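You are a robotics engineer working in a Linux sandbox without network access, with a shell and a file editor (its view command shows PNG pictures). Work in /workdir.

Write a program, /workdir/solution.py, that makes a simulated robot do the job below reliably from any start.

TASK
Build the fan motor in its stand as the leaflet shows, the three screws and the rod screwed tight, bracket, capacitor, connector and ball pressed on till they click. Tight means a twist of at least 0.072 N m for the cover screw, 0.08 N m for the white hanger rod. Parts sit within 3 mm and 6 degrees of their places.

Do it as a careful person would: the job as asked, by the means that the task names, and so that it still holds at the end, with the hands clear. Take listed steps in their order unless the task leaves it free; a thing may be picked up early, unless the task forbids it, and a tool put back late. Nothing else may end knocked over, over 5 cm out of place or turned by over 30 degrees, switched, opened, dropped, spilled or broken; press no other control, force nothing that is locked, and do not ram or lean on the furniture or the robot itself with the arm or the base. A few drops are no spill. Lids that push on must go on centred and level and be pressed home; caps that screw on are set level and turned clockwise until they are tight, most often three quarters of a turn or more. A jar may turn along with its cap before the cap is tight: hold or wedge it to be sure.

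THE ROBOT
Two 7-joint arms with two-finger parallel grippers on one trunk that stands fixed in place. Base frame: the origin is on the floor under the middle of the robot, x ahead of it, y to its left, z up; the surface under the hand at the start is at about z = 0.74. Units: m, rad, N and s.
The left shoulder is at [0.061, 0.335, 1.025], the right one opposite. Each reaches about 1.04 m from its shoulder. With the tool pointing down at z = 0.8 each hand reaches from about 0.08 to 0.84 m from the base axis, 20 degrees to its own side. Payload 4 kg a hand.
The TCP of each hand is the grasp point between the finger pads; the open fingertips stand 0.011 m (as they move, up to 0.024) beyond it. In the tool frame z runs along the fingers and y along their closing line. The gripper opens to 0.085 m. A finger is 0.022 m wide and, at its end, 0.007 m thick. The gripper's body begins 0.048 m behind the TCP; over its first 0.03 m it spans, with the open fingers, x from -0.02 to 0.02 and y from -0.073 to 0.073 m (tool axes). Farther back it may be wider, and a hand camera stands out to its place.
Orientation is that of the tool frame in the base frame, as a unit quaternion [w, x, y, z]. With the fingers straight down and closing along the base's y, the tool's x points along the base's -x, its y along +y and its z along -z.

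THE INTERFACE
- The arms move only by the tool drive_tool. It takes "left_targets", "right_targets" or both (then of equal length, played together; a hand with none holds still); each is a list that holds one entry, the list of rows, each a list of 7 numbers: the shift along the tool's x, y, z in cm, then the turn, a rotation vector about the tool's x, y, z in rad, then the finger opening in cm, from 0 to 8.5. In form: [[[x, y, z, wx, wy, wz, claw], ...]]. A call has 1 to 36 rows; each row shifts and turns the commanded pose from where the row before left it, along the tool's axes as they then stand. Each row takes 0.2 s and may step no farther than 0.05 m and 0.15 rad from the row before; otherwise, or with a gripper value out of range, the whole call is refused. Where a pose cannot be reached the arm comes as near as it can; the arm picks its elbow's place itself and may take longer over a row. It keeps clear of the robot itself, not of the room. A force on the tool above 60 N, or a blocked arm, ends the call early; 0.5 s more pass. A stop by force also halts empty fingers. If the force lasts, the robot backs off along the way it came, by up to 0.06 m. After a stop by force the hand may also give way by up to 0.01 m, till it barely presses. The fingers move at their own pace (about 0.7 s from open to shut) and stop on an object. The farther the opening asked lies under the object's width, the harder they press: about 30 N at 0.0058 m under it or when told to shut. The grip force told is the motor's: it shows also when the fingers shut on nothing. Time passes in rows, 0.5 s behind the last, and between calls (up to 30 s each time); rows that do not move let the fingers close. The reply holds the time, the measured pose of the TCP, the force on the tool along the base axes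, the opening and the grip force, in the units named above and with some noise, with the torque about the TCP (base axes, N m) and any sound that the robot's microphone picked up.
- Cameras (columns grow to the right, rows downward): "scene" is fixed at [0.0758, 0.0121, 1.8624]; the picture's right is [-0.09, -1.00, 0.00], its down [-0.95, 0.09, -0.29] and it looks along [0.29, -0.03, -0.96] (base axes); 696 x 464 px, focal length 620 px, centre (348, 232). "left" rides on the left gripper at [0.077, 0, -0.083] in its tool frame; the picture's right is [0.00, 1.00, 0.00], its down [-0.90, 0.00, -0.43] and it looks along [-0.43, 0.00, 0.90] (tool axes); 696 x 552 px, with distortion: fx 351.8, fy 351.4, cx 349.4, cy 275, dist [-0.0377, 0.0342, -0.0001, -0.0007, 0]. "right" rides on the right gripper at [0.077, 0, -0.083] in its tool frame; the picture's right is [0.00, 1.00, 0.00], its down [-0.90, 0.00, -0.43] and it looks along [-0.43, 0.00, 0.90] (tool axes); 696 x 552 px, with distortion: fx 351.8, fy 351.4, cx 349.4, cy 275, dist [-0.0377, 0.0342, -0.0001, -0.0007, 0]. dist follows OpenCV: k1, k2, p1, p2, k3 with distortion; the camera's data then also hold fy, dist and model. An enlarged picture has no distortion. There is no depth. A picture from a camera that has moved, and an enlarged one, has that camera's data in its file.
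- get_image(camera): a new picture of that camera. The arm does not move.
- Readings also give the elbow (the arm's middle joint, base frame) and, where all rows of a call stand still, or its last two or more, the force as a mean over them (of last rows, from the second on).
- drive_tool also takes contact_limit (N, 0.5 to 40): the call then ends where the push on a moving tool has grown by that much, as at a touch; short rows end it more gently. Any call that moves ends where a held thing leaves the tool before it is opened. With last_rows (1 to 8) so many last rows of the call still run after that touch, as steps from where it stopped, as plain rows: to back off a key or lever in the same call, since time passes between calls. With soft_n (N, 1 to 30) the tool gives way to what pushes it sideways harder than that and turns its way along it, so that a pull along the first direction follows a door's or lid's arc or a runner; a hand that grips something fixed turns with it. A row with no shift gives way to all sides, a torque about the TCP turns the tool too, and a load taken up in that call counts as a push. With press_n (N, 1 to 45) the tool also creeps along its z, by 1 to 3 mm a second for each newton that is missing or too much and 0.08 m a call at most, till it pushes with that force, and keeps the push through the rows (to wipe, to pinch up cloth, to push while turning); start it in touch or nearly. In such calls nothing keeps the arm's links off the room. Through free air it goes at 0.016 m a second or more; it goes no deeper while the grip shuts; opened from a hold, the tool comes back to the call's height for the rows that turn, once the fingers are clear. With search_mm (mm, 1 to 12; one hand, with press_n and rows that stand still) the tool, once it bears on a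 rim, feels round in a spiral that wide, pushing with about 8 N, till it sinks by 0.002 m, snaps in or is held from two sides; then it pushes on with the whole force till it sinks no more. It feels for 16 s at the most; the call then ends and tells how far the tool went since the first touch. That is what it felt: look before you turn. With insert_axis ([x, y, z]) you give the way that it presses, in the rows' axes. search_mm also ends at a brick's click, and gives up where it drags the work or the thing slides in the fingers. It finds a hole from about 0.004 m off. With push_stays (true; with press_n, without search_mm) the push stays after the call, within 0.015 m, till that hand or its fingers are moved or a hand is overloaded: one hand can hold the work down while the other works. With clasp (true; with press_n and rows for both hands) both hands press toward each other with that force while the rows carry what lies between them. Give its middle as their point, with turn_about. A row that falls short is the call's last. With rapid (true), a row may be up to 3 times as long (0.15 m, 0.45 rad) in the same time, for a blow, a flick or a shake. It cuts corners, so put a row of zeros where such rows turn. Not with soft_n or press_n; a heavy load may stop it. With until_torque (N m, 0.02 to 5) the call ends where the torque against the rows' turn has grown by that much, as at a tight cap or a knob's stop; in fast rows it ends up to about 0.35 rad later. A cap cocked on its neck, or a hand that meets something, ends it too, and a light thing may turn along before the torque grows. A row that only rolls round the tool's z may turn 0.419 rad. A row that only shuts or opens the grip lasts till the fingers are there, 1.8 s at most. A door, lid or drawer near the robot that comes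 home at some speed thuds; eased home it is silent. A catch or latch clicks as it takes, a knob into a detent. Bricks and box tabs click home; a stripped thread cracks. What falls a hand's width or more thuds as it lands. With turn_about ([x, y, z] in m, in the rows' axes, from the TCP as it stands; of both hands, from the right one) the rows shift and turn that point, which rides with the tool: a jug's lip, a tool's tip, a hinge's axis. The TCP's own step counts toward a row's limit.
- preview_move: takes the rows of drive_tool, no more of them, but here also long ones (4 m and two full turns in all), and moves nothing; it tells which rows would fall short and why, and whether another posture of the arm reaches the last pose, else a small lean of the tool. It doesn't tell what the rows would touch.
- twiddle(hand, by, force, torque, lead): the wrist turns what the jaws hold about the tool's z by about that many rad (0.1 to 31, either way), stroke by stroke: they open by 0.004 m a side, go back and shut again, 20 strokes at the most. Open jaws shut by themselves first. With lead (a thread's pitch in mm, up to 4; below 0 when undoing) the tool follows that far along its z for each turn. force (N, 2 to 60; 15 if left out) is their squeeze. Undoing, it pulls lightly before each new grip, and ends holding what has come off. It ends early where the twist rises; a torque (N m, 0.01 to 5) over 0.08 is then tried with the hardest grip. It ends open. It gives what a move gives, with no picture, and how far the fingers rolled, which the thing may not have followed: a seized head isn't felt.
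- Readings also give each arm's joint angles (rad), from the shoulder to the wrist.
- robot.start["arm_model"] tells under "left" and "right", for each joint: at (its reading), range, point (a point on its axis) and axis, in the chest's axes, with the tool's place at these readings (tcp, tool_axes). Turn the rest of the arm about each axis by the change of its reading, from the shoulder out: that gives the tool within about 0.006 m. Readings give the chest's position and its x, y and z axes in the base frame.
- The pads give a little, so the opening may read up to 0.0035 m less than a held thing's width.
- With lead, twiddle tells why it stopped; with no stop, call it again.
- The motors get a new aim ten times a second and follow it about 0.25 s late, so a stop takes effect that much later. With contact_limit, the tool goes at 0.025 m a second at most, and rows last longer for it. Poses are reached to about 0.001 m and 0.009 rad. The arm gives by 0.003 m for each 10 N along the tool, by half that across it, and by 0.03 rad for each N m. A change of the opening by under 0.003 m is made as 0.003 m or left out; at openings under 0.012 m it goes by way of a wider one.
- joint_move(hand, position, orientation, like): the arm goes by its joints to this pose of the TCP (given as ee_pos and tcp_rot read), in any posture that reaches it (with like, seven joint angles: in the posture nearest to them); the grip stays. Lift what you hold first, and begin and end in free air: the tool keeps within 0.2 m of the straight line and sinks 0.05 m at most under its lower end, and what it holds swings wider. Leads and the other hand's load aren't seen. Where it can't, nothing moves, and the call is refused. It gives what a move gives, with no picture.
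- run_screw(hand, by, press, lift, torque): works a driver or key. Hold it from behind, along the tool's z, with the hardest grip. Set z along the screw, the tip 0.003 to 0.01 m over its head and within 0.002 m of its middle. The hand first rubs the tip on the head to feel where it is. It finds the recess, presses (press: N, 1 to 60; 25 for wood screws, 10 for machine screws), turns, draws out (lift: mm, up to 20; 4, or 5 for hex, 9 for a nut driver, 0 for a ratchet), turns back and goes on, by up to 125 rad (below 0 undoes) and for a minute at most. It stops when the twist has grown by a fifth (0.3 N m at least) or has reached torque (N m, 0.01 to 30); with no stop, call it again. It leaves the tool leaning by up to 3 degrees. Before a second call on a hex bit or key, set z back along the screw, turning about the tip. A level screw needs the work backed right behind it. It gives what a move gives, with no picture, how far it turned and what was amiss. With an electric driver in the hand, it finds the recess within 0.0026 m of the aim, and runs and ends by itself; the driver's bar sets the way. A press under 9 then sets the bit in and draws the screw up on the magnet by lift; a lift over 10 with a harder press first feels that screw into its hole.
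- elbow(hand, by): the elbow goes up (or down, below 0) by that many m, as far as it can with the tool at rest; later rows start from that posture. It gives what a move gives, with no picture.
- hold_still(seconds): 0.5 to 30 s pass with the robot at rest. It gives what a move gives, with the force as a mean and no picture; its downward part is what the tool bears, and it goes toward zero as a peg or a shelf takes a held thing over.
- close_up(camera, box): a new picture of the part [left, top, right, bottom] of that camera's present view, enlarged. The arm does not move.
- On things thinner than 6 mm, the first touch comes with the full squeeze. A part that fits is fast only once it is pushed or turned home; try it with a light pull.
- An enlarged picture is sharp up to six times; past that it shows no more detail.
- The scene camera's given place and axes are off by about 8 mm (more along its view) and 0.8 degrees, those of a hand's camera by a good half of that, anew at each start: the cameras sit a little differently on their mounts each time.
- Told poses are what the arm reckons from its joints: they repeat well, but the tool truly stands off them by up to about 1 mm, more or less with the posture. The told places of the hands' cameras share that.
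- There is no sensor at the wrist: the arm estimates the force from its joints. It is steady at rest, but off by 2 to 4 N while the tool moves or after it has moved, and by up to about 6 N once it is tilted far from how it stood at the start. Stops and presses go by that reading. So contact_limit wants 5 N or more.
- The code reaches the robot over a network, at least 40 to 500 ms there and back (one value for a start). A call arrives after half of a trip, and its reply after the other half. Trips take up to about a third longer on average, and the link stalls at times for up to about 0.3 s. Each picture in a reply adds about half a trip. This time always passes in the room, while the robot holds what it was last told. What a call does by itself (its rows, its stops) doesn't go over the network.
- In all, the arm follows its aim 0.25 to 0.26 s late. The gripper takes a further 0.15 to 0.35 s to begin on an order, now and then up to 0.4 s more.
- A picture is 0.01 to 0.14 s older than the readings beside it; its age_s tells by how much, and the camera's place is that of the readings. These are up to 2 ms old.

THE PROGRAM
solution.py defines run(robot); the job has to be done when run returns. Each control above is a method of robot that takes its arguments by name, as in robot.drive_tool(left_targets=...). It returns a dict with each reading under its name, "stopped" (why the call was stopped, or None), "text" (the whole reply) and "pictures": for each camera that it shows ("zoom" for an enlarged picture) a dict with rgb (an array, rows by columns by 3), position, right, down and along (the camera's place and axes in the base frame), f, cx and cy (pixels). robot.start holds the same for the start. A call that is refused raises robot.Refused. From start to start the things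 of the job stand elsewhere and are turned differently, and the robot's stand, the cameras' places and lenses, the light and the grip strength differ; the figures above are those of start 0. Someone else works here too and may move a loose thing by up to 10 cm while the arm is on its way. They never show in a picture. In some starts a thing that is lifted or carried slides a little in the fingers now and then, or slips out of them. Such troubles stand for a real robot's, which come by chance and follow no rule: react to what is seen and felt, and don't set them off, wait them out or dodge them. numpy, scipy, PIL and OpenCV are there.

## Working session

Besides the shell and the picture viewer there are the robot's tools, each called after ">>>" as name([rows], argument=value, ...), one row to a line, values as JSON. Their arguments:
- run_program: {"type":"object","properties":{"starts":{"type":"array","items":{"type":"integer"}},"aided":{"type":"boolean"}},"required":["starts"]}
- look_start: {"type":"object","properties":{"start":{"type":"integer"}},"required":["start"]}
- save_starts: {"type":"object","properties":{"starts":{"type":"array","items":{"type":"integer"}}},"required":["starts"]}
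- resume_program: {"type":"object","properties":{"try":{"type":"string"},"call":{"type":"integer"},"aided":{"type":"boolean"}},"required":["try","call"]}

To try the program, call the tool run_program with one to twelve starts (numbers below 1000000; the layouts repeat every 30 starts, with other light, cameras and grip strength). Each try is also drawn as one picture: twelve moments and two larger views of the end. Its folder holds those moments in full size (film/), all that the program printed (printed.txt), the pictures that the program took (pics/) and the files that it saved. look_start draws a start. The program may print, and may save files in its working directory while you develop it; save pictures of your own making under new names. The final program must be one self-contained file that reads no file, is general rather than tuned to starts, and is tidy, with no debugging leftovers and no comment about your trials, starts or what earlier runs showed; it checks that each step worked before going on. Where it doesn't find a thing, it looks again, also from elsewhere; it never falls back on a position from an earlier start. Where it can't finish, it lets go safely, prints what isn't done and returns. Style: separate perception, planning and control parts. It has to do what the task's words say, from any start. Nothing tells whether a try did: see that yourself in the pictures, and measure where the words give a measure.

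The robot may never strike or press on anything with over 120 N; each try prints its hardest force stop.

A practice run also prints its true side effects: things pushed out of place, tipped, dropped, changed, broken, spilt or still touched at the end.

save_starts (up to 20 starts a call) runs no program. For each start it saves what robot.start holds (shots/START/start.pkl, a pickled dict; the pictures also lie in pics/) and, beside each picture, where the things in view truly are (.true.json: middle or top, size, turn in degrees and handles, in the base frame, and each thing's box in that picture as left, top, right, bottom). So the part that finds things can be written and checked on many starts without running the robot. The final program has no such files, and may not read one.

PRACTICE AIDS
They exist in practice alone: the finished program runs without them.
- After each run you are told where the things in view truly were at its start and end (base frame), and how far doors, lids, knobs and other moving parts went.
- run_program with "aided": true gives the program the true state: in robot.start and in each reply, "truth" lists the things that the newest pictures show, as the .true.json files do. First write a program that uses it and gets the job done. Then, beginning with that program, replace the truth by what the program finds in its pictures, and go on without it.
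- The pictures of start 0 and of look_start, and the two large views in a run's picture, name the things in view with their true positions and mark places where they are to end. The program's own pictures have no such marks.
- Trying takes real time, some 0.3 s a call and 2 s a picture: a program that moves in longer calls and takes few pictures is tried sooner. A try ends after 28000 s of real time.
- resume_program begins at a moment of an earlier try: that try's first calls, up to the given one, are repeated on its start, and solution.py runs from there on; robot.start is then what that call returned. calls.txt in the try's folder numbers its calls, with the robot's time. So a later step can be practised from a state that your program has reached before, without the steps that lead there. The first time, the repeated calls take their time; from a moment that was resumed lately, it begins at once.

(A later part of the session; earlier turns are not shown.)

```bash
cd /workdir; wc -l src/*.py; cat src/e_planning.py
```

```text
   123 src/a_math.py
   212 src/b_solids.py
   172 src/c_parts.py
   507 src/d_perception.py
   636 src/e_planning.py
   198 src/f_control.py
   714 src/g_job.py
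  2562 total


# ======================================================================================
# Planning
# ======================================================================================

class Failure(Exception):
    """A step did not work out."""


WRIST_TO_TCP, ARM_REACH, ARM_FOLDED = 0.3095, 0.712, 0.27
WAITING_HEIGHT = 1.06
CEILING = 1.16      # a hand does not climb higher to get past something


class Linkage:
    """Kinematics of one arm."""

    def __init__(self, model, chest, side):
        self.chest, self.side, self.limits = chest, side, np.array(model['range'])
        self.at, self.points, self.axes = np.array(model['at']), np.array(model['point']), unit(np.array(model['axis']))
        self.shoulder = chest @ np.r_[self.points[0, :2], self.points[1, 2]]
        self.tool = Pose(model['tcp'], orthonormal(np.array(model['tool_axes']).T))
        self.wall = -np.inf                     # the y of the wall
        self.neighbour = np.zeros((0, 3))       # points along the other arm, where it waits

    def forward(self, joints):
        p, R, points, axes = self.chest.p, self.chest.R, [], []
        for point, axis, angle in zip(self.points, self.axes, joints - self.at):
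            points.append(p + R @ point)
            axes.append(R @ axis)
            R = R @ turn(axis * angle)
            p = points[-1] - R @ point
        return Pose(p, R) @ self.tool, np.array(points), np.array(axes)

    def towards(self, goal, joints, free=np.ones(7)):
        """The least motion of the free joints that brings the tool towards the goal, and how far that is."""
        pose, points, axes = self.forward(joints)
        error = np.r_[goal.p - pose.p, turn_vector(goal.R @ pose.R.T)]
        jacobian = np.vstack([np.cross(axes, pose.p - points).T, axes.T]) * free
        step = np.linalg.solve(jacobian.T @ jacobian + 1e-4 * np.eye(7), jacobian.T @ error)
        return step * 0.5 / max(np.abs(step).max(), 0.5), length(error)

    def bones(self, joints):
        """Points along the arm, from the shoulder to the TCP."""
        pose, points, _ = self.forward(joints)
        return along(np.array([*points[1::2], pose.p]), 0.05)

    def wrist(self, tool):
        """The way from the shoulder to the wrist."""
        return tool.p - tool.axis * WRIST_TO_TCP - self.shoulder

    def azimuth(self, point):
        return bearing_of(point - self.shoulder)

    def roll(self, tool):
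        """How far the hand's camera is turned from the side away from the shoulder."""
        return wrap(lean_and_bearing(tool)[1] - bearing_of(self.wrist(tool)))

    def spans(self, tool):
        wrist = self.wrist(tool)
        return ARM_FOLDED < length(wrist) < ARM_REACH and min(tool.p[1], self.shoulder[1] + wrist[1]) > self.wall + 0.11

    def posture(self, goal):
        """Joint angles that reach the goal with the elbow up and clear of the other arm, or None."""
        if not self.spans(goal):
            return None
        joints = np.array([-self.side * bearing_of(self.wrist(goal)), 0.5, 0, 1.6, 0, 1.1, -self.side * self.roll(goal)])
        for _ in range(20):
            step, miss = self.towards(goal, joints, np.arange(7) != 2)
            if miss < 3 * MM:
                apart = np.all(length(self.bones(joints)[:, None] - self.neighbour) > 0.15)
                return joints if apart and np.all(np.abs(joints) < self.limits[:, 1] - 0.1) else None
            joints += step
        return None

    def elbow_astray(self, joints, leeway=0):
        """Whether the elbow has swung far from its highest place, or towards a wall that is near."""
        shoulder, elbow, wrist = self.forward(joints)[1][1::2]
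        left = unit(np.cross(Z, wrist - shoulder))
        swivel = np.arctan2((elbow - shoulder) @ left, (elbow - shoulder) @ np.cross(unit(wrist - shoulder), left))
        return abs(swivel) > 0.45 + 0.35 * leeway or (swivel < -0.06 and elbow[1] < self.wall + 0.12 - 0.02 * leeway)

    def leg(self, joints, poses):
        """How many of the poses the arm can go through before its elbow has to be raised."""
        for count, pose in enumerate(poses[:24], 1):
            for _ in range(2):
                joints = joints + self.towards(pose, joints)[0]
            if count > 1 and self.elbow_astray(joints, 1):
                break
        return count

    def reaches(self, *goals):
        return all(map(self.spans, goals)) and all(self.posture(goal) is not None for goal in goals)

    def drawn_in(self, tool):
        """The pose, brought towards the shoulder as far as the arm needs."""
        wrist = self.wrist(tool)
        excess = np.hypot(*wrist[:2]) - np.sqrt(max((ARM_REACH - 5 * MM) ** 2 - wrist[2] ** 2, 0))
        return tool.shifted(-heading(bearing_of(wrist)) * max(excess, 0))

    def line(self, start, goal, step, turn_step=0.14):
        """Poses on the straight way to the goal, rolling the way that the wrist has room for."""
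        (lean, bearing), (new_lean, new_bearing) = lean_and_bearing(start), lean_and_bearing(goal)
        roll = wrap(new_bearing - bearing)
        if abs(roll) > 0.3:
            roll = bearing_of(self.wrist(goal)) + self.roll(goal) - bearing_of(self.wrist(start)) - self.roll(start)
        shift, tip = goal.p - start.p, new_lean - lean
        count = int(max(length(shift) / step, (abs(roll) + length(tip)) / turn_step)) + 1
        weights = np.ones(count) if count < 3 else np.r_[0.4, np.ones(count), 0.4]
        return [Pose(start.p + t * shift, turn(lean + t * tip) @ pointing_down(Z, bearing + t * roll).R)
                for t in np.cumsum(weights) / weights.sum()]


class Scene:
    """What is known to be where."""

    def __init__(self):
        self.motor = None       # the lower cover's pose
        self.loose, self.fixtures, self.built = [], [], {}

    @property
    def bench(self):
        return self.motor.p[2] - RIM_HEIGHT if self.motor else BENCH_TOP

    @property
    def things(self):
        return [*self.loose, *self.fixtures, *self.built.values()]

    def over_stand(self, point):
        return np.abs(point - self.motor.p)[:2].max() < 0.095

    def near(self, point, radius, but=None):
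        return [thing for thing in self.things
                if thing is not but and length(thing.middle - point) < radius + thing.shape.size]

    def free_spots(self, shape, near, but=None):
        """Places on the boards with room round them, the best first."""
        spots_ = [self.motor.p * [1, 1, 0] + [x, y * side, self.bench + BOARD_HEIGHT] for side in (-1, 1)
                  for x in np.arange(-0.11, 0.11, 0.015) for y in np.arange(0.17, 0.42, 0.015)]
        others = [thing for thing in self.things if thing is not but]
        gaps = np.min([thing.distance(np.array(spots_) + Z * 7 * MM) for thing in others], axis=0) - shape.size
        merit = np.minimum(gaps, 0.045) - 0.08 * length(spots_ - near)
        return [spots_[k] for k in np.argsort(-merit) if gaps[k] > 0.01]


def room(points, things, enough=0.03):
    """The least distance of the points from the things, as far as it is less than enough."""
    for thing in things:
        offsets = points - thing.middle
        near = points[np.einsum('ij,ij->i', offsets, offsets) < (thing.shape.size + max(enough, 0)) ** 2]
        if len(near):
            enough = min(enough, thing.distance(near).min())
    return enough


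def crowding(gap, wanted):
    """The cost of having less room than wanted."""
    return 3 * max(0, 1 - gap / wanted) ** 2


def cheapest(options, judge):
    """The best of (cost, option) pairs. The judge gives a further cost and a result, or None for no good."""
    least, best = np.inf, None
    for cost, option in sorted(options, key=lambda pair: pair[0]):
        if cost >= least - 0.1:
            break
        verdict = judge(option)
        if verdict and cost + verdict[0] < least:
            least, best = cost + verdict[0], verdict[1]
    return least, best


def route(arm, start, goal, outline, things, floor):
    """Waypoints up, across and down for a hand whose outline, with what it holds, is given in its tool frame."""
    def clear(a, b, margin):
        way = arm.line(a, b, 15 * MM, 0.15)
        points = np.vstack([pose @ outline for pose in way])
        return ((a is start or all(map(arm.spans, way)))
                and points[:, 2].min() > floor + margin and room(points, things, margin) >= margin)

    ends = min(min(room(pose @ outline, things), (pose @ outline)[:, 2].min() - floor) for pose in (start, goal))
    slight = min(ends - MM, 2 * MM)
    near = length((goal.p - start.p)[:2]) < 15 * MM and np.trace(goal.R.T @ start.R) > 2.97
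    heights = max(start.p[2], goal.p[2]) + np.array([0, 0.02, 0.04, 0.07, 0.1, 0.14, 0.19, 0.25, 0.32])
    for margin in (20 * MM, 8 * MM, slight):
        for height in heights[heights <= max(heights[0], CEILING)]:
            up, over = (arm.drawn_in(pose.shifted(Z * (height - pose.p[2]))) for pose in (start, goal))
            if clear(up, over, slight if near else margin) and clear(start, up, slight) and clear(over, goal, slight):
                return [pose for pose, last in ((up, start), (over, goal)) if length(pose.p - last.p) > MM] + [goal]
    raise Failure(f'there is no free way to {goal.p.round(3)}')


def viewpoint(arm, wish, outline, things, point, distance, slant, drawback, allowed=lambda tool: True):
    """A tool pose from which the hand's camera sees the point from that distance and slant; if it can be,
    with the camera on the side of the wished bearing, and at a place that has little drawback."""
    azimuth = arm.azimuth(point)

    def judge(option):
        bearing, lean, farther = option
        eye = point + (distance + farther) * (heading(bearing) * np.sin(slant) + Z * np.cos(slant))
        tool = pointing_down(Z, bearing)
        tool = leaning(tool.shifted(eye - tool @ CAMERA_ON_TOOL.p), bearing, max(slant - 32 * DEG, 0), eye)
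        tool = leaning(tool, azimuth + np.pi, lean, eye)
        seen = (tool @ CAMERA_ON_TOOL).inv() @ point
        if not arm.spans(tool) or not -0.45 < seen[1] / seen[2] < 0.33 or abs(seen[0] / seen[2]) > 0.5:
            return None
        way_down = np.vstack([tool @ outline + Z * lift for lift in np.linspace(0, max(WAITING_HEIGHT - tool.p[2], 0.04), 4)])
        if not allowed(tool) or room(way_down, things) < 15 * MM or not arm.reaches(tool):
            return None
        return drawback(eye) + 3 * abs(seen[0] / seen[2]), tool

    bearings = [wish] + [azimuth + k * 20 * DEG for k in range(-8, 9)]
    options = [(1.5 * abs(wrap(bearing - wish)) + 2 * lean + 12 * farther, (bearing, lean, farther))
               for bearing in bearings for lean in np.arange(0, 41, 8) * DEG for farther in (0, 0.03, 0.07, 0.12)]
    tool = cheapest(options, judge)[1]
    if tool is None:
        raise Failure(f'{point.round(3)} cannot be looked at')
    return tool


def plan_look(arm, outline, things, point, distance, slant, bearing):
    """A viewpoint from which nothing hides the point."""
    others = [thing for thing in things if thing.distance(point[None])[0] > 12 * MM]
    return viewpoint(arm, bearing, outline, things, point, distance, slant,
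                     lambda eye: 2 * any(thing.hides(point[None], eye)[0] for thing in others))


def open_side(thing, others, wish):
    """The bearing near the wished one from which its neighbours hide the least of a thing."""
    marks = thing.skin[thing.skin[:, 2] >= thing.middle[2]]

    def cost(bearing):
        eye = thing.middle + 0.12 * heading(bearing) + 0.16 * Z
        return abs(bearing - wish) + 15 * sum(other.hides(marks, eye).mean() for other in others)

    return min(wish + np.arange(-7, 8) * 20 * DEG, key=cost)


def plan_side_look(arm, outline, things, part, holder, holding_arm):
    """A viewpoint that shows much of a part in the holder's fingers, and across the sight of the holder's camera.
    The arm that looks keeps to its own side of the one that holds."""
    own_sight = unit(holder.pose @ CAMERA_ON_TOOL.p - part.middle)
    own_side = arm.side * unit(np.cross(Z, holding_arm.wrist(holder.pose)))

    def drawback(eye):
        edges = part.pose @ part.shape.outline(part.pose.inv() @ eye)[:, :3]
        return 4 * holder.hides(edges, eye).mean() + 2 * max(unit(eye - part.middle) @ own_sight, 0) ** 2

    def allowed(tool):
        hand, wrist = (tool @ [0 * Z, -Z * WRIST_TO_TCP] - holding_arm.shoulder) @ own_side
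        return hand > 0 and wrist > 0.17

    return viewpoint(arm, arm.side * 110 * DEG, outline, things, part.middle, 0.23 + part.shape.size, 58 * DEG,
                     drawback, allowed)


# A way to take a thing that rests in one of its lies. Figures are in mm, in the frame of its footing: the
# width between the pads, the heights that the fingertips may have, the point between them and its shifts
# along the pads. The bearings of the camera's side and the greatest lean are in degrees.
Hold = namedtuple('Hold', 'width tips centre shifts bearings leans cost', defaults=[(0, 0), (0,), range(0, 360, 15), 30, 0])
Grasp = namedtuple('Grasp', 'hand tool width opening')

ACROSS_X, ACROSS_Y = (90, 270), (0, 180)

# Holds with which an upright part can be put into the motor.
WORKING_HOLDS = {
    BEARING: [Hold(35, (2.5, 4.5, 7))],
    RING: [Hold(11, (1.5,), 56.5 * heading((k + 90) * DEG)[:2], bearings=(k, k + 180), leans=0) for k in range(0, 360, 20)],
    STATOR: [Hold(14.8, (62, 72), leans=50)],
    SPACER: [Hold(21.5, (1.8, 3.5, 5.5), leans=40)],
    UPPER_COVER: [Hold(45, (25.5, 28))],
    SCREW: [Hold(8.8, (12.5,), leans=0)],
    COLLAR: [Hold(21.5, (5, 8, 11), shifts=(0, -6, 6))],
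    BRACKET: [Hold(21.6, (4.5, 7), bearings=[k + j for k in ACROSS_X for j in (0, -15, 15, -30, 30)])],
    CAPACITOR: [Hold(34, (10, 14), bearings=ACROSS_X, shifts=(0, -5, 5))],
    CONNECTOR: [Hold(28, (8.5, 11), bearings=ACROSS_X, shifts=(0, -5, 5))],
    ROD: [Hold(21.8, (72,))],
    BELL: [Hold(32, (58, 61))],
    BALL: [Hold(46.8, (8, 12))],
}

# Holds for a part that has fallen over. A screw is taken by its foot, to be passed to the other hand. The other
# parts are taken near their tops with the fingers aslant, to be stood upright.
FALLEN_HOLDS = {
    SCREW: [Hold(5, (0.7,), (-13, 0), bearings=ACROSS_Y, leans=0)],
    SPACER: [Hold(21.5, (8, 9.5), (5.7, 0), bearings=ACROSS_Y, leans=55)],
    COLLAR: [Hold(21.5, (8, 9.5), (x, 0), bearings=ACROSS_Y, leans=55) for x in (4, 7)],
    CAPACITOR: [Hold(34, (8, 10), (0, -6), bearings=ACROSS_X, leans=55)],
    CONNECTOR: [Hold(28, (8, 10), (0, -4.5), bearings=ACROSS_X, leans=55)],
    ROD: [Hold(21.8, (8, 10), (10, 0), bearings=ACROSS_Y, leans=55)],
}

# Holds for a part that lies upside down, to be passed to the other hand.
OVERTURNED_HOLDS = {
    BRACKET: [Hold(39.4, (8,), (0, y), bearings=ACROSS_X, leans=40) for y in (-28, 28)],
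< truncated lines 306-371 >
...him):
    """For a thing that leaves no room for the fingers: the tool pose with the shut fingertips on its top, and the
    way along which they draw it into the open."""
    others = scene.near(thing.middle, 0.2, but=thing)
    top = np.r_[thing.middle[:2], thing.skin[:, 2].max() + finger_length(0)]

    def cost_of(way):
        swept = [thing.skin + way * share for share in (0.1, 0.3, 0.6, 1)]
        uneven = abs(ground.distance(swept[-1]).min() - ground.distance(thing.skin).min())
        uneven += np.ptp(ground.distance(thing.middle + [0 * Z, way]))
        return 150 * uneven - 100 * sum(min(gap, 3 * gap) for gap in (room(points, others) for points in swept))

    def judge(option):
        tool, way = option
        gap = room(np.vstack([gripper(tool, 0).skin + way * share for share in (0, 0.5, 1)]), others, 6 * MM)
        if gap < MM or not hand.arm.reaches(tool, tool.shifted(way + Z * 0.04)):
            return None
        return crowding(gap, 6 * MM), option

    ways = [(cost_of(way) + 2 * whim(hand, upright(Z, bearing_of(way))), way) for way in 0.035 * unit(ring_points(1, 0, 0.4))]
    tools = [pointing_down(top, hand.arm.azimuth(top) + roll) for roll in np.arange(-90, 91, 30) * DEG]
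    plan = cheapest([(cost + 0.25 * abs(hand.arm.roll(tool)), (tool, way)) for cost, way in ways for tool in tools], judge)[1]
    if not plan:
        raise Failure(f'there is no room for the fingers at the {thing.shape.name}')
    return plan


def overhangs(screw, ground):
    """Whether a fallen screw's foot may hang over an edge, where the pads would miss it."""
    return ground.distance(screw.footing @ [-X * 17 * MM])[0] > 5 * MM


def cost_of_shifting(grasp, thing):
    """None for a grasp whose pads would not reach past the middle of a screw's head."""
    head = grasp.tool.inv() @ thing.pose @ (Z * 17 * MM)
    return None if thing.shape is SCREW and head[2] > finger_length(grasp.width) - 1.5 * MM else 0


def cost_of_righting(grasp, thing):
    """The cost of standing a fallen thing upright with a grasp, or None if the gripper would meet the ground."""
    tool = thing.pose.inv() @ grasp.tool
    gap, lean = gripper(tool, grasp.width + 8 * MM).skin[:, 2].min(), angle_between(tool.axis, -Z)
    if gap < 1.5 * MM or lean > 58 * DEG:
        return None
    return crowding(gap, 4 * MM) + 3 * lean


def above(tool, thing):
    """The pose from which the fingers go down over a thing, and to which they lift it."""
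    return tool.shifted(Z * max(thing.skin[:, 2].max() + 0.035 - tool.p[2], 0.03))


def plan_setting(arm, carried, opening, seat, things, rise, slack, turns, now=None):
    """The best tool pose for putting a part on its seat, given its pose in the tool. The part comes down from
    that rise, and the fingers may be stopped as far above as the slack. The hand's camera is best on the side
    away from the other hand."""
    def judge(tool):
        if not arm.spans(tool):
            return None
        outline = gripper(tool, opening).skin
        gap = room(np.vstack([outline + Z * lift for lift in np.linspace(slack, rise, 4)]), things, 3 * MM)
        highest = tool.shifted(Z * max(rise, 0.045))
        if gap < -0.3 * MM or not arm.reaches(tool, highest):
            return None
        return crowding(gap + MM, 4 * MM) + 0.5 * crowding(ARM_REACH - length(arm.wrist(highest)), 0.03), tool

    yaws = np.arange(turns or 18) * 2 * np.pi / (turns or 18)
    tools = [seat @ upright((0, 0, 0), yaw) @ carried.inv() for yaw in yaws]
    if now:
        tools = sorted(tools, key=lambda tool: -np.trace(tool.R.T @ now.R))[:1]
    return cheapest([(0.25 * abs(arm.roll(tool)) + 0.4 * (1 - arm.side * tool.R[1, 0]), tool) for tool in tools], judge)


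def plan_laying(hand, resting, scene, useful):
    """The tool pose for laying a held part down so that it rests in that way; if it can be, where the part
    will be of use as it then lies."""
    shape, carried, width, _ = hand.load
    options = []
    places = [place for place in scene.free_spots(shape, hand.pose.p)
              if hand.oversees(place) and hand.arm.spans(pointing_down(place + Z * 0.08, 0))]
    for rank, place in enumerate(places[:120:6]):
        for yaw in np.arange(8) * np.pi / 4:
            tool = upright(place, yaw) @ resting @ carried.inv()
            wrist_out = max(-tool.axis @ heading(hand.arm.azimuth(place)), 0)
            options.append((0.2 * rank + 0.25 * abs(hand.arm.roll(tool)) + wrist_out, tool))

    def judge(tool):
        outline = np.vstack([gripper(tool, width + 8 * MM).skin, tool @ carried @ shape.skin])
        gap = room(np.vstack([outline, outline + Z * 0.03]), scene.things, 0.015)
        if gap < 4 * MM or not hand.arm.reaches(tool, tool.shifted(Z * 0.05)):
            return None
        return crowding(gap, 0.015) + 3 * (not useful(Thing(shape, tool @ carried))), tool

    tool = cheapest(options, judge)[1]
    if tool is None:
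        raise Failure(f'there is no room to lay down the {shape.name}')
    return tool


def taking_grips(shape, giving, width):
    """The best grips with which a second hand can take a part from a hand that has that pose in the part's frame:
    cost, tool pose in that frame, and width. It had best close across the fingers of the first, and not face it."""
    fingers, footing = gripper(giving, width + 8 * MM), upright((0, 0, 0), 0 if shape.turns else bearing_of(giving.R[:, 1]))
    grips = [(cost + 3 * abs(grip.R[:, 1] @ giving.R[:, 1]) + 3 * max(-grip.axis @ giving.axis, 0), grip, width)
             for cost, grip, width in tool_poses(WORKING_HOLDS[shape], footing)
             if angle_between(grip.axis, giving.axis) < 152 * DEG]
    return (grip for grip in sorted(grips, key=lambda grip: grip[0])
            if room(gripper(grip[1], grip[2] + 10 * MM).skin, [fingers], MM) >= 0)


def plan_meeting(giver, taker, scene, fits, whim):
    """The pose in which one hand shows the top of a part to the other, each leaning to its own side; the
    taker's pose in the part's frame, and the width that it takes."""
    shape, giving, things = giver.load.shape, giver.load.pose.inv(), scene.things
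    grips = itertools.islice((grip for grip in taking_grips(shape, giving, giver.load.width) if fits(*grip[1:])), 4)

    def judge(option):
        spot, towards, tilt, grip, width = option
        across, down = unit(giving.axis - grip.axis), unit(giving.axis + grip.axis)
        R = turn(heading(towards + np.pi / 2) * tilt) @ pointing_down(spot, towards).R @ [across, np.cross(down, across), down]
        part = Pose(spot - R @ shape.middle, R)
        showing, taking = part @ giving, part @ grip
        giver_way, taker_way = (showing, showing @ Pose(-Z * 0.05)), (taking, *backed_off(taking))
        giver_way, taker_way = ([*way, way[-1].shifted(Z * 0.04)] for way in (giver_way, taker_way))
        if not (all(map(giver.arm.spans, giver_way)) and all(map(taker.arm.spans, taker_way))):
            return None
        outline = np.vstack([gripper(showing, giver.load.width + 8 * MM).skin, gripper(taking, width + 10 * MM).skin])
        gap = room(outline, things, 0.04)
        if gap < 0.02 or outline[:, 2].min() < scene.bench + 0.04:
            return None
        if not (giver.arm.reaches(*giver_way) and taker.arm.reaches(*taker_way)):
            return None
        rolls = abs(giver.arm.roll(showing)) + abs(taker.arm.roll(taking))
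        return crowding(gap, 0.04) + 0.25 * rolls + whim(giver, showing), (showing, grip, width)

    spots_ = [scene.motor.p + [x, y, z] for x in (-0.1, -0.03, 0.04) for y in (-0.3, -0.2, -0.13, 0.13, 0.2)
              for z in (0.04, 0.08, 0.13, 0.18)]
    options = [(cost + 12 * (spot[2] - scene.bench) + 3 * abs(spot[1]) + abs(swerve) + 2 * abs(tilt)
                + 2 * (abs(spot[1] - scene.motor.p[1]) < 0.15),
                (spot, taker.side * np.pi / 2 + swerve, tilt, grip, width))
               for cost, grip, width in grips for spot in spots_ for swerve in (0, -0.4, 0.4) for tilt in (0, -0.17, 0.17)]
    return cheapest(options, judge)[1]


def backed_off(taking):
    """Two poses from which the taker looks at a part that is shown to it; it goes in from the second."""
    return taking @ Pose([-0.05, 0, -0.06]), taking @ Pose([0, 0, -0.035])


# How fingertips push on a part in the motor: their opening and the height of the part's top, in mm.
PUSHES = {BEARING: (18, 11), STATOR: (0, 104), SPACER: (17.5, 10), UPPER_COVER: (26, 36.6), SCREW: (0, 20),
          COLLAR: (17.5, 18), BRACKET: (25, 3), CAPACITOR: (0, 26), CONNECTOR: (0, 18), ROD: (0, 118), BALL: (20, 22)}


def stirring(radius, centre=0 * Z):
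    """Offsets for going once round a small circle."""
    return [centre, *(centre + radius * heading(k * np.pi / 4) for k in range(10)), centre]


def plan_push(hands, step, scene):
    """The hand that sets its fingertips on a seated part, its pose there, its opening and the rise it starts from."""
    opening, top = np.array(PUSHES[step.shape]) * MM
    carried = pointing_down(Z * (top + finger_length(opening)), np.pi / 2).inv()
    rise = depth_of(step) + 6 * MM
    for hand in hands:
        tool = plan_setting(hand.arm, carried, opening, scene.built[step.name].pose, scene.things, rise, MM, 0)[1]
        if tool:
            return hand, tool, opening, rise
    raise Failure(f'the {step.name} is out of reach')


def plan_squaring(hands, cover):
    """The hand that pinches an ear of the lower cover, and its pose there: with the fingertips just under the joint."""
    places = [(cover @ (heading(angle) * 80.5 * MM + Z * (finger_length(EAR_WIDTH) - 3.5 * MM)), cover.yaw + angle)
              for angle in EAR_ANGLES]
    options = [(2 * rank + 0.25 * abs(hand.arm.roll(tool)) + length(hand.arm.wrist(tool)), (hand, tool))
               for rank, hand in enumerate(hands) for tool in itertools.starmap(pointing_down, places)]
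    plan = cheapest(options, lambda plan: (0, plan) if plan[0].arm.reaches(plan[1], plan[1].shifted(Z * 0.035)) else None)[1]
    if not plan:
        raise Failure('the ears of the cover are out of reach')
    return plan


SCREW_PITCH, ROD_PITCH = 0.8 * MM, 1.5 * MM
WRIST_ROLL = 2.8


def plan_screw_strokes(hands, screw, motor):
    """The hand that turns a screw, how far beside its TCP it holds the head, and the bearings between which
    it turns. In long strokes the head is held near the pads' edge, so that they stay clear of the cover's dome."""
    def judge(option):
        hand, offset, middle = option
        roll = hand.arm.roll(screw_tool(screw, offset, middle, 0))
        first, last = middle + min(np.pi / 2, WRIST_ROLL - roll), middle - min(np.pi / 2, WRIST_ROLL + roll)
        if not hand.arm.reaches(*(screw_tool(screw, offset, b, 0.025) for b in (first, middle, last))):
            return None
        return last - first + np.pi, (hand, offset, first, middle, last)

    outward = bearing_of(screw.p - motor.p)
    plan = cheapest([(0.5 * rank + length(screw.p - hand.arm.shoulder), (hand, offset, middle))
                     for rank, hand in enumerate(hands)
                     for offset, middle in ((-6.5 * MM, outward), (6.5 * MM, outward + np.pi))], judge)[1]
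    if not plan:
        raise Failure('the screw is out of reach')
    return plan


def screw_tool(screw, offset, bearing, lift):
    """The tool pose with its fingertips that far above the underside of a seated screw's head."""
    return pointing_down(screw.p - heading(bearing) * offset + Z * (15 * MM + finger_length(9 * MM) + lift), bearing)


def plan_rod_turning(hands, rod, bracket, things):
    """The hand that turns the rod with its pose, and the hand that holds the bracket's end with its pose."""
    def judge(option):
        turner, holder, tilt, flip = option
        turning = pointing_down(rod.p + Z * 0.108, turner.arm.azimuth(rod.p))
        contact, towards = np.array([0, holder.side * 28, 6]) * MM, holder.side * np.pi / 2
        holding = bracket @ leaning(pointing_down(contact + Z * 16 * MM, towards + flip), towards, tilt, contact)
        waiting = holding @ Pose(-Z * 0.05)
        gap = room(np.vstack([gripper(pose, 56 * MM).skin for pose in (holding, waiting)]), things, 5 * MM)
        if gap < 2 * MM or not turner.arm.reaches(turning.shifted(Z * 0.04)) or not holder.arm.reaches(holding, waiting):
            return None
        return crowding(gap, 5 * MM), (turner, turning, holder, holding)

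    plan = cheapest([(4 * length(rod.p - turner.arm.shoulder) + flip / 2 + abs(tilt - 60) * DEG,
                      (turner, holder, tilt * DEG, flip))
                     for turner, holder in (hands, hands[::-1]) for tilt in (60, 50, 70) for flip in (0, np.pi)], judge)[1]
    if not plan:
        raise Failure('the rod is out of reach')
    return plan


# A step of the leaflet. The part is set on its mate, at that offset (mm), and enters at the height of the mouth.
# It counts as in when it stops within the entry above its seat; from within the drop it slides in by itself.
Step = namedtuple('Step', 'name shape mate offset mouth entry drop finish')


def leaflet_steps():
    screws = [Step(f'screw {k + 1}', SCREW, 'upper cover', (*(EAR_RADIUS / MM * heading(angle))[:2], -4.7), 10.3, 7.5, 7.5,
                   'tighten screw') for k, angle in enumerate(EAR_ANGLES)]
    return [
        Step('lower bearing', BEARING, 'lower cover', (0, 0, -23.5), -16, 6, 6, None),
        Step('rotor ring', RING, 'lower cover', (0, 0, -7), 0, 8, 8, None),
        Step('stator', STATOR, 'lower bearing', (0, 0, 2.5), 23, 2.5, 2.5, None),
        Step('spacer', SPACER, 'stator', (0, 0, 33), 104, 2.5, 50, None),
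        Step('upper bearing', BEARING, 'stator', (0, 0, 43), 104, 2.5, 40, None),
        Step('upper cover', UPPER_COVER, 'lower cover', (0, 0, 0), 72, 2.5, 5, 'square'),
        *screws,
        Step('collar', COLLAR, 'stator', (0, 0, 54), 104, 2, 30, None),
        Step('bracket', BRACKET, 'stator', (0, 0, 72), 104, 4, 12, 'snap'),
        Step('capacitor', CAPACITOR, 'bracket', (0, 26, 3), 9, 4, 4, 'snap'),
        Step('connector', CONNECTOR, 'bracket', (0, -26, 3), 9, 4, 4, 'snap'),
        Step('rod', ROD, 'stator', (0, 0, 87), 104, 12, 12, 'tighten rod'),
        Step('bell', BELL, 'rod', (0, 0, -23), 118, 18, 50, None),
        Step('ball', BALL, 'rod', (0, 0, 100), 118, 6, 6, 'snap'),
    ]


def seat_of(step, scene):
    """Where a part is to end: under the place where it enters its mate, and square with the motor."""
    mate = scene.built[step.mate]
    x, y, z = np.array(step.offset) * MM
    mouth = mate.pose @ np.array([x, y, step.mouth * MM])
    return upright([*mouth[:2], mate.pose.p[2] + z], mate.pose.yaw if mate.shape.turns else scene.motor.yaw)


def depth_of(step):
    """How far a part goes in."""
    return (step.mouth - step.offset[2]) * MM


def rise_of(step):
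    """How far above its seat a part waits, and is looked at, before it goes in."""
    return depth_of(step) + 14 * MM
```

```bash
cd /workdir; sed -n 300,375p src/e_planning.py; cat src/a_math.py
```

```text
USEFUL_HOLDS = {UPRIGHT: WORKING_HOLDS, FALLEN: FALLEN_HOLDS, OVERTURNED: OVERTURNED_HOLDS}

# Holds that only serve to lay a part down where there is more room.
SHIFTING_HOLDS = {
    (RING, UPRIGHT): [hold._replace(tips=(8.5,)) for hold in WORKING_HOLDS[RING]],
    (SCREW, UPRIGHT): [Hold(8.8, (12.5,), leans=20)],
    (SCREW, FALLEN): [Hold(8.8, (0.7, 2.5, 4.5), (x, 0), bearings=ACROSS_Y, leans=20) for x in (0, 8, 15)]
    + [Hold(20 * np.sin(k * DEG) + 5.6 * abs(np.cos(k * DEG)), (0.7,), shifts=(0, -4, 4, -8, 8, -12, 12),
            bearings=(k, k + 180), leans=0, cost=1.5) for k in range(15, 180, 15)],
    (BRACKET, UPRIGHT): [Hold(39.4, (1.5,), (0, y), bearings=ACROSS_X) for y in (0, -25, 25)],
    (BRACKET, OVERTURNED): [Hold(39.4, (8,), bearings=ACROSS_X, shifts=(0, -12, 12))],
    (CAPACITOR, UPRIGHT): [Hold(16, (12, 18), bearings=ACROSS_Y, shifts=(0, -10, 10))],
    (CAPACITOR, FALLEN): [Hold(34, (3, 8, 11), bearings=ACROSS_X, shifts=(0, -10, 10, -16, 16)),
                          Hold(26, (3, 8, 11), bearings=ACROSS_Y, shifts=(0, -10, 10, -18, 18))],
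    (CONNECTOR, UPRIGHT): [Hold(16, (8, 12), bearings=ACROSS_Y, shifts=(0, -10, 10))],
    (CONNECTOR, FALLEN): [Hold(18, (3, 8, 11), bearings=ACROSS_Y, shifts=(0, -10, 10))],
    (CONNECTOR, OVERTURNED): [Hold(28, (8, 12), bearings=ACROSS_X, shifts=(0, -6, 6))],
}


def tool_poses(holds, footing):
    """All tool poses that the holds allow, with their costs and widths."""
    for hold in holds:
        width, leans = hold.width * MM, range(-hold.leans, hold.leans + 1, 10)
        for (rank, tips), shift, bearing, lean in itertools.product(enumerate(hold.tips), hold.shifts, hold.bearings, leans):
            contact = np.r_[hold.centre, tips + 4] * MM + heading(bearing * DEG) * shift * MM
            tool = pointing_down(contact + Z * (finger_length(width) - 4 * MM), bearing * DEG)
            tool = footing @ leaning(tool, bearing * DEG, lean * DEG, contact)
            cost = hold.cost + 0.3 * rank + 0.08 * abs(shift) + 0.05 * abs(lean)
            yield cost + 1.2 * angle_between(tool.axis, -Z), tool, width


def plan_grasp(hands, thing, holds, scene, ground, sequel, whim):
    """The best grasp of a thing. The sequel gives the cost of going on from a grasp, or None; the whim
    gives a cost by chance, so that a grasp that has failed is not tried over and over."""
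    others = scene.near(thing.middle, 0.2, but=thing)
    hands = [hand for hand in hands if hand.oversees(thing.middle)]

    def judge(grasp):
        hand, tool, width, opening = grasp
        if not hand.arm.spans(tool):
            return None
        wide, shut = gripper(tool, opening).skin, gripper(tool, width + 2 * MM).skin
        sunk = wide + tool.axis * (finger_length(width) - finger_length(opening))
        if ground.distance(sunk).min() < 0.4 * MM or room(shut, [thing], MM) < -0.4 * MM:
            return None
        gap = room(np.vstack([wide, shut]), others, 6 * MM)
        if gap > 0.8 * MM:
            gap = room(np.vstack([wide + Z * lift * MM for lift in (0, 5, 12, 24, 45)]), [thing, *others], gap)
        if gap < 0.8 * MM or not hand.arm.reaches(tool, above(tool, thing)):
            return None
        further = sequel(grasp)
        return None if further is None else (further + crowding(gap, 5 * MM), grasp)

    options = [(cost + 0.25 * abs(hand.arm.roll(tool)) + 0.4 * narrow + hand.reluctance(thing.middle) + whim(hand, tool),
                Grasp(hand, tool, width, width + play * MM))
               for cost, tool, width in tool_poses(holds, thing.footing) for hand in hands
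               for narrow, play in enumerate((14, 8, 4.5))]
    return cheapest(options, judge)[1]


def plan_drag(hand, thing, scene, ground, whim):
    """For a thing that leaves no room for the fingers: the tool pose with the shut fingertips on its top, and the
    way along which they draw it into the open."""
    others = scene.near(thing.middle, 0.2, but=thing)
    top = np.r_[thing.middle[:2], thing.skin[:, 2].max() + finger_length(0)]

    def cost_of(way):
        swept = [thing.skin + way * share for share in (0.1, 0.3, 0.6, 1)]
        uneven = abs(ground.distance(swept[-1]).min() - ground.distance(thing.skin).min())
        uneven += np.ptp(ground.distance(thing.middle + [0 * Z, way]))
        return 150 * uneven - 100 * sum(min(gap, 3 * gap) for gap in (room(points, others) for points in swept))

    def judge(option):
        tool, way = option
import contextlib
import copy
import functools
import itertools
from collections import namedtuple

import cv2
import numpy as np
from scipy import ndimage
from scipy.optimize import least_squares
from scipy.spatial.transform import Rotation

MM = 0.001
DEG = np.pi / 180
X, Y, Z = np.eye(3)


# ======================================================================================
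# Geometry
# ======================================================================================

def length(v):
    return np.sqrt(np.einsum('...i,...i', v, v))


def largest(v):
    return np.maximum(np.maximum(v[..., 0], v[..., 1]), v[..., 2])


def unit(v):
    return v / np.maximum(length(v), 1e-12)[..., None]


def turn(vector):
    """Rotation matrix of a rotation vector."""
    return cv2.Rodrigues(np.asarray(vector, float))[0]


def turn_vector(matrix):
    return Rotation.from_matrix(matrix).as_rotvec()


def orthonormal(matrix):
    left, _, right = np.linalg.svd(matrix)
    return left @ right


def wrap(angle, period=2 * np.pi):
    return (angle + period / 2) % period - period / 2


def heading(angle):
    return np.array([np.cos(angle), np.sin(angle), 0.0])


def bearing_of(v):
    return np.arctan2(v[1], v[0])


def angle_between(a, b):
    return np.arccos(np.clip(unit(a) @ unit(b), -1, 1))


def swing(a, b):
    """The smallest rotation that takes direction a to direction b."""
    axis = np.cross(a, b)
    if length(axis) < 1e-9:
        axis = np.cross(a, X if abs(a[0]) < 0.9 else Y)
    return turn(unit(axis) * angle_between(a, b))


class Pose:
    """A rigid transform."""

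    def __init__(self, p=(0, 0, 0), R=None):
        self.p = np.array(p, float)
        self.R = np.eye(3) if R is None else np.array(R, float)

    def __matmul__(self, other):
        if isinstance(other, Pose):
            return Pose(self.p + self.R @ other.p, self.R @ other.R)
        return np.asarray(other) @ self.R.T + self.p

    def inv(self):
        return Pose(-self.R.T @ self.p, self.R.T)

    def shifted(self, step):
        return Pose(self.p + step, self.R)

    def turned(self, R, about):
        return Pose(about + R @ (self.p - about), R @ self.R)

    @property
    def axis(self):
        return self.R[:, 2]

    @property
    def tilt(self):
        return angle_between(self.axis, Z)

    @property
    def yaw(self):
        return bearing_of((swing(self.axis, Z) @ self.R)[:, 0])


def upright(p, yaw=0.0):
    return Pose(p, turn(Z * yaw))


def pointing_down(p, bearing):
    """Tool pose with the fingers straight down and the camera on the side of the bearing."""
    return Pose(p, turn(Z * bearing) @ np.diag([1.0, -1.0, -1.0]))


def leaning(tool, towards, angle, about):
    """The tool leant over about a point, so that its wrist comes towards a bearing."""
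    return tool.turned(turn(heading(towards + np.pi / 2) * angle), about)


def lean_and_bearing(tool):
    """Splits a tool's orientation into its lean from straight down and its bearing."""
    lean = swing(-Z, tool.axis)
    return turn_vector(lean), bearing_of((lean.T @ tool.R)[:, 0])
```

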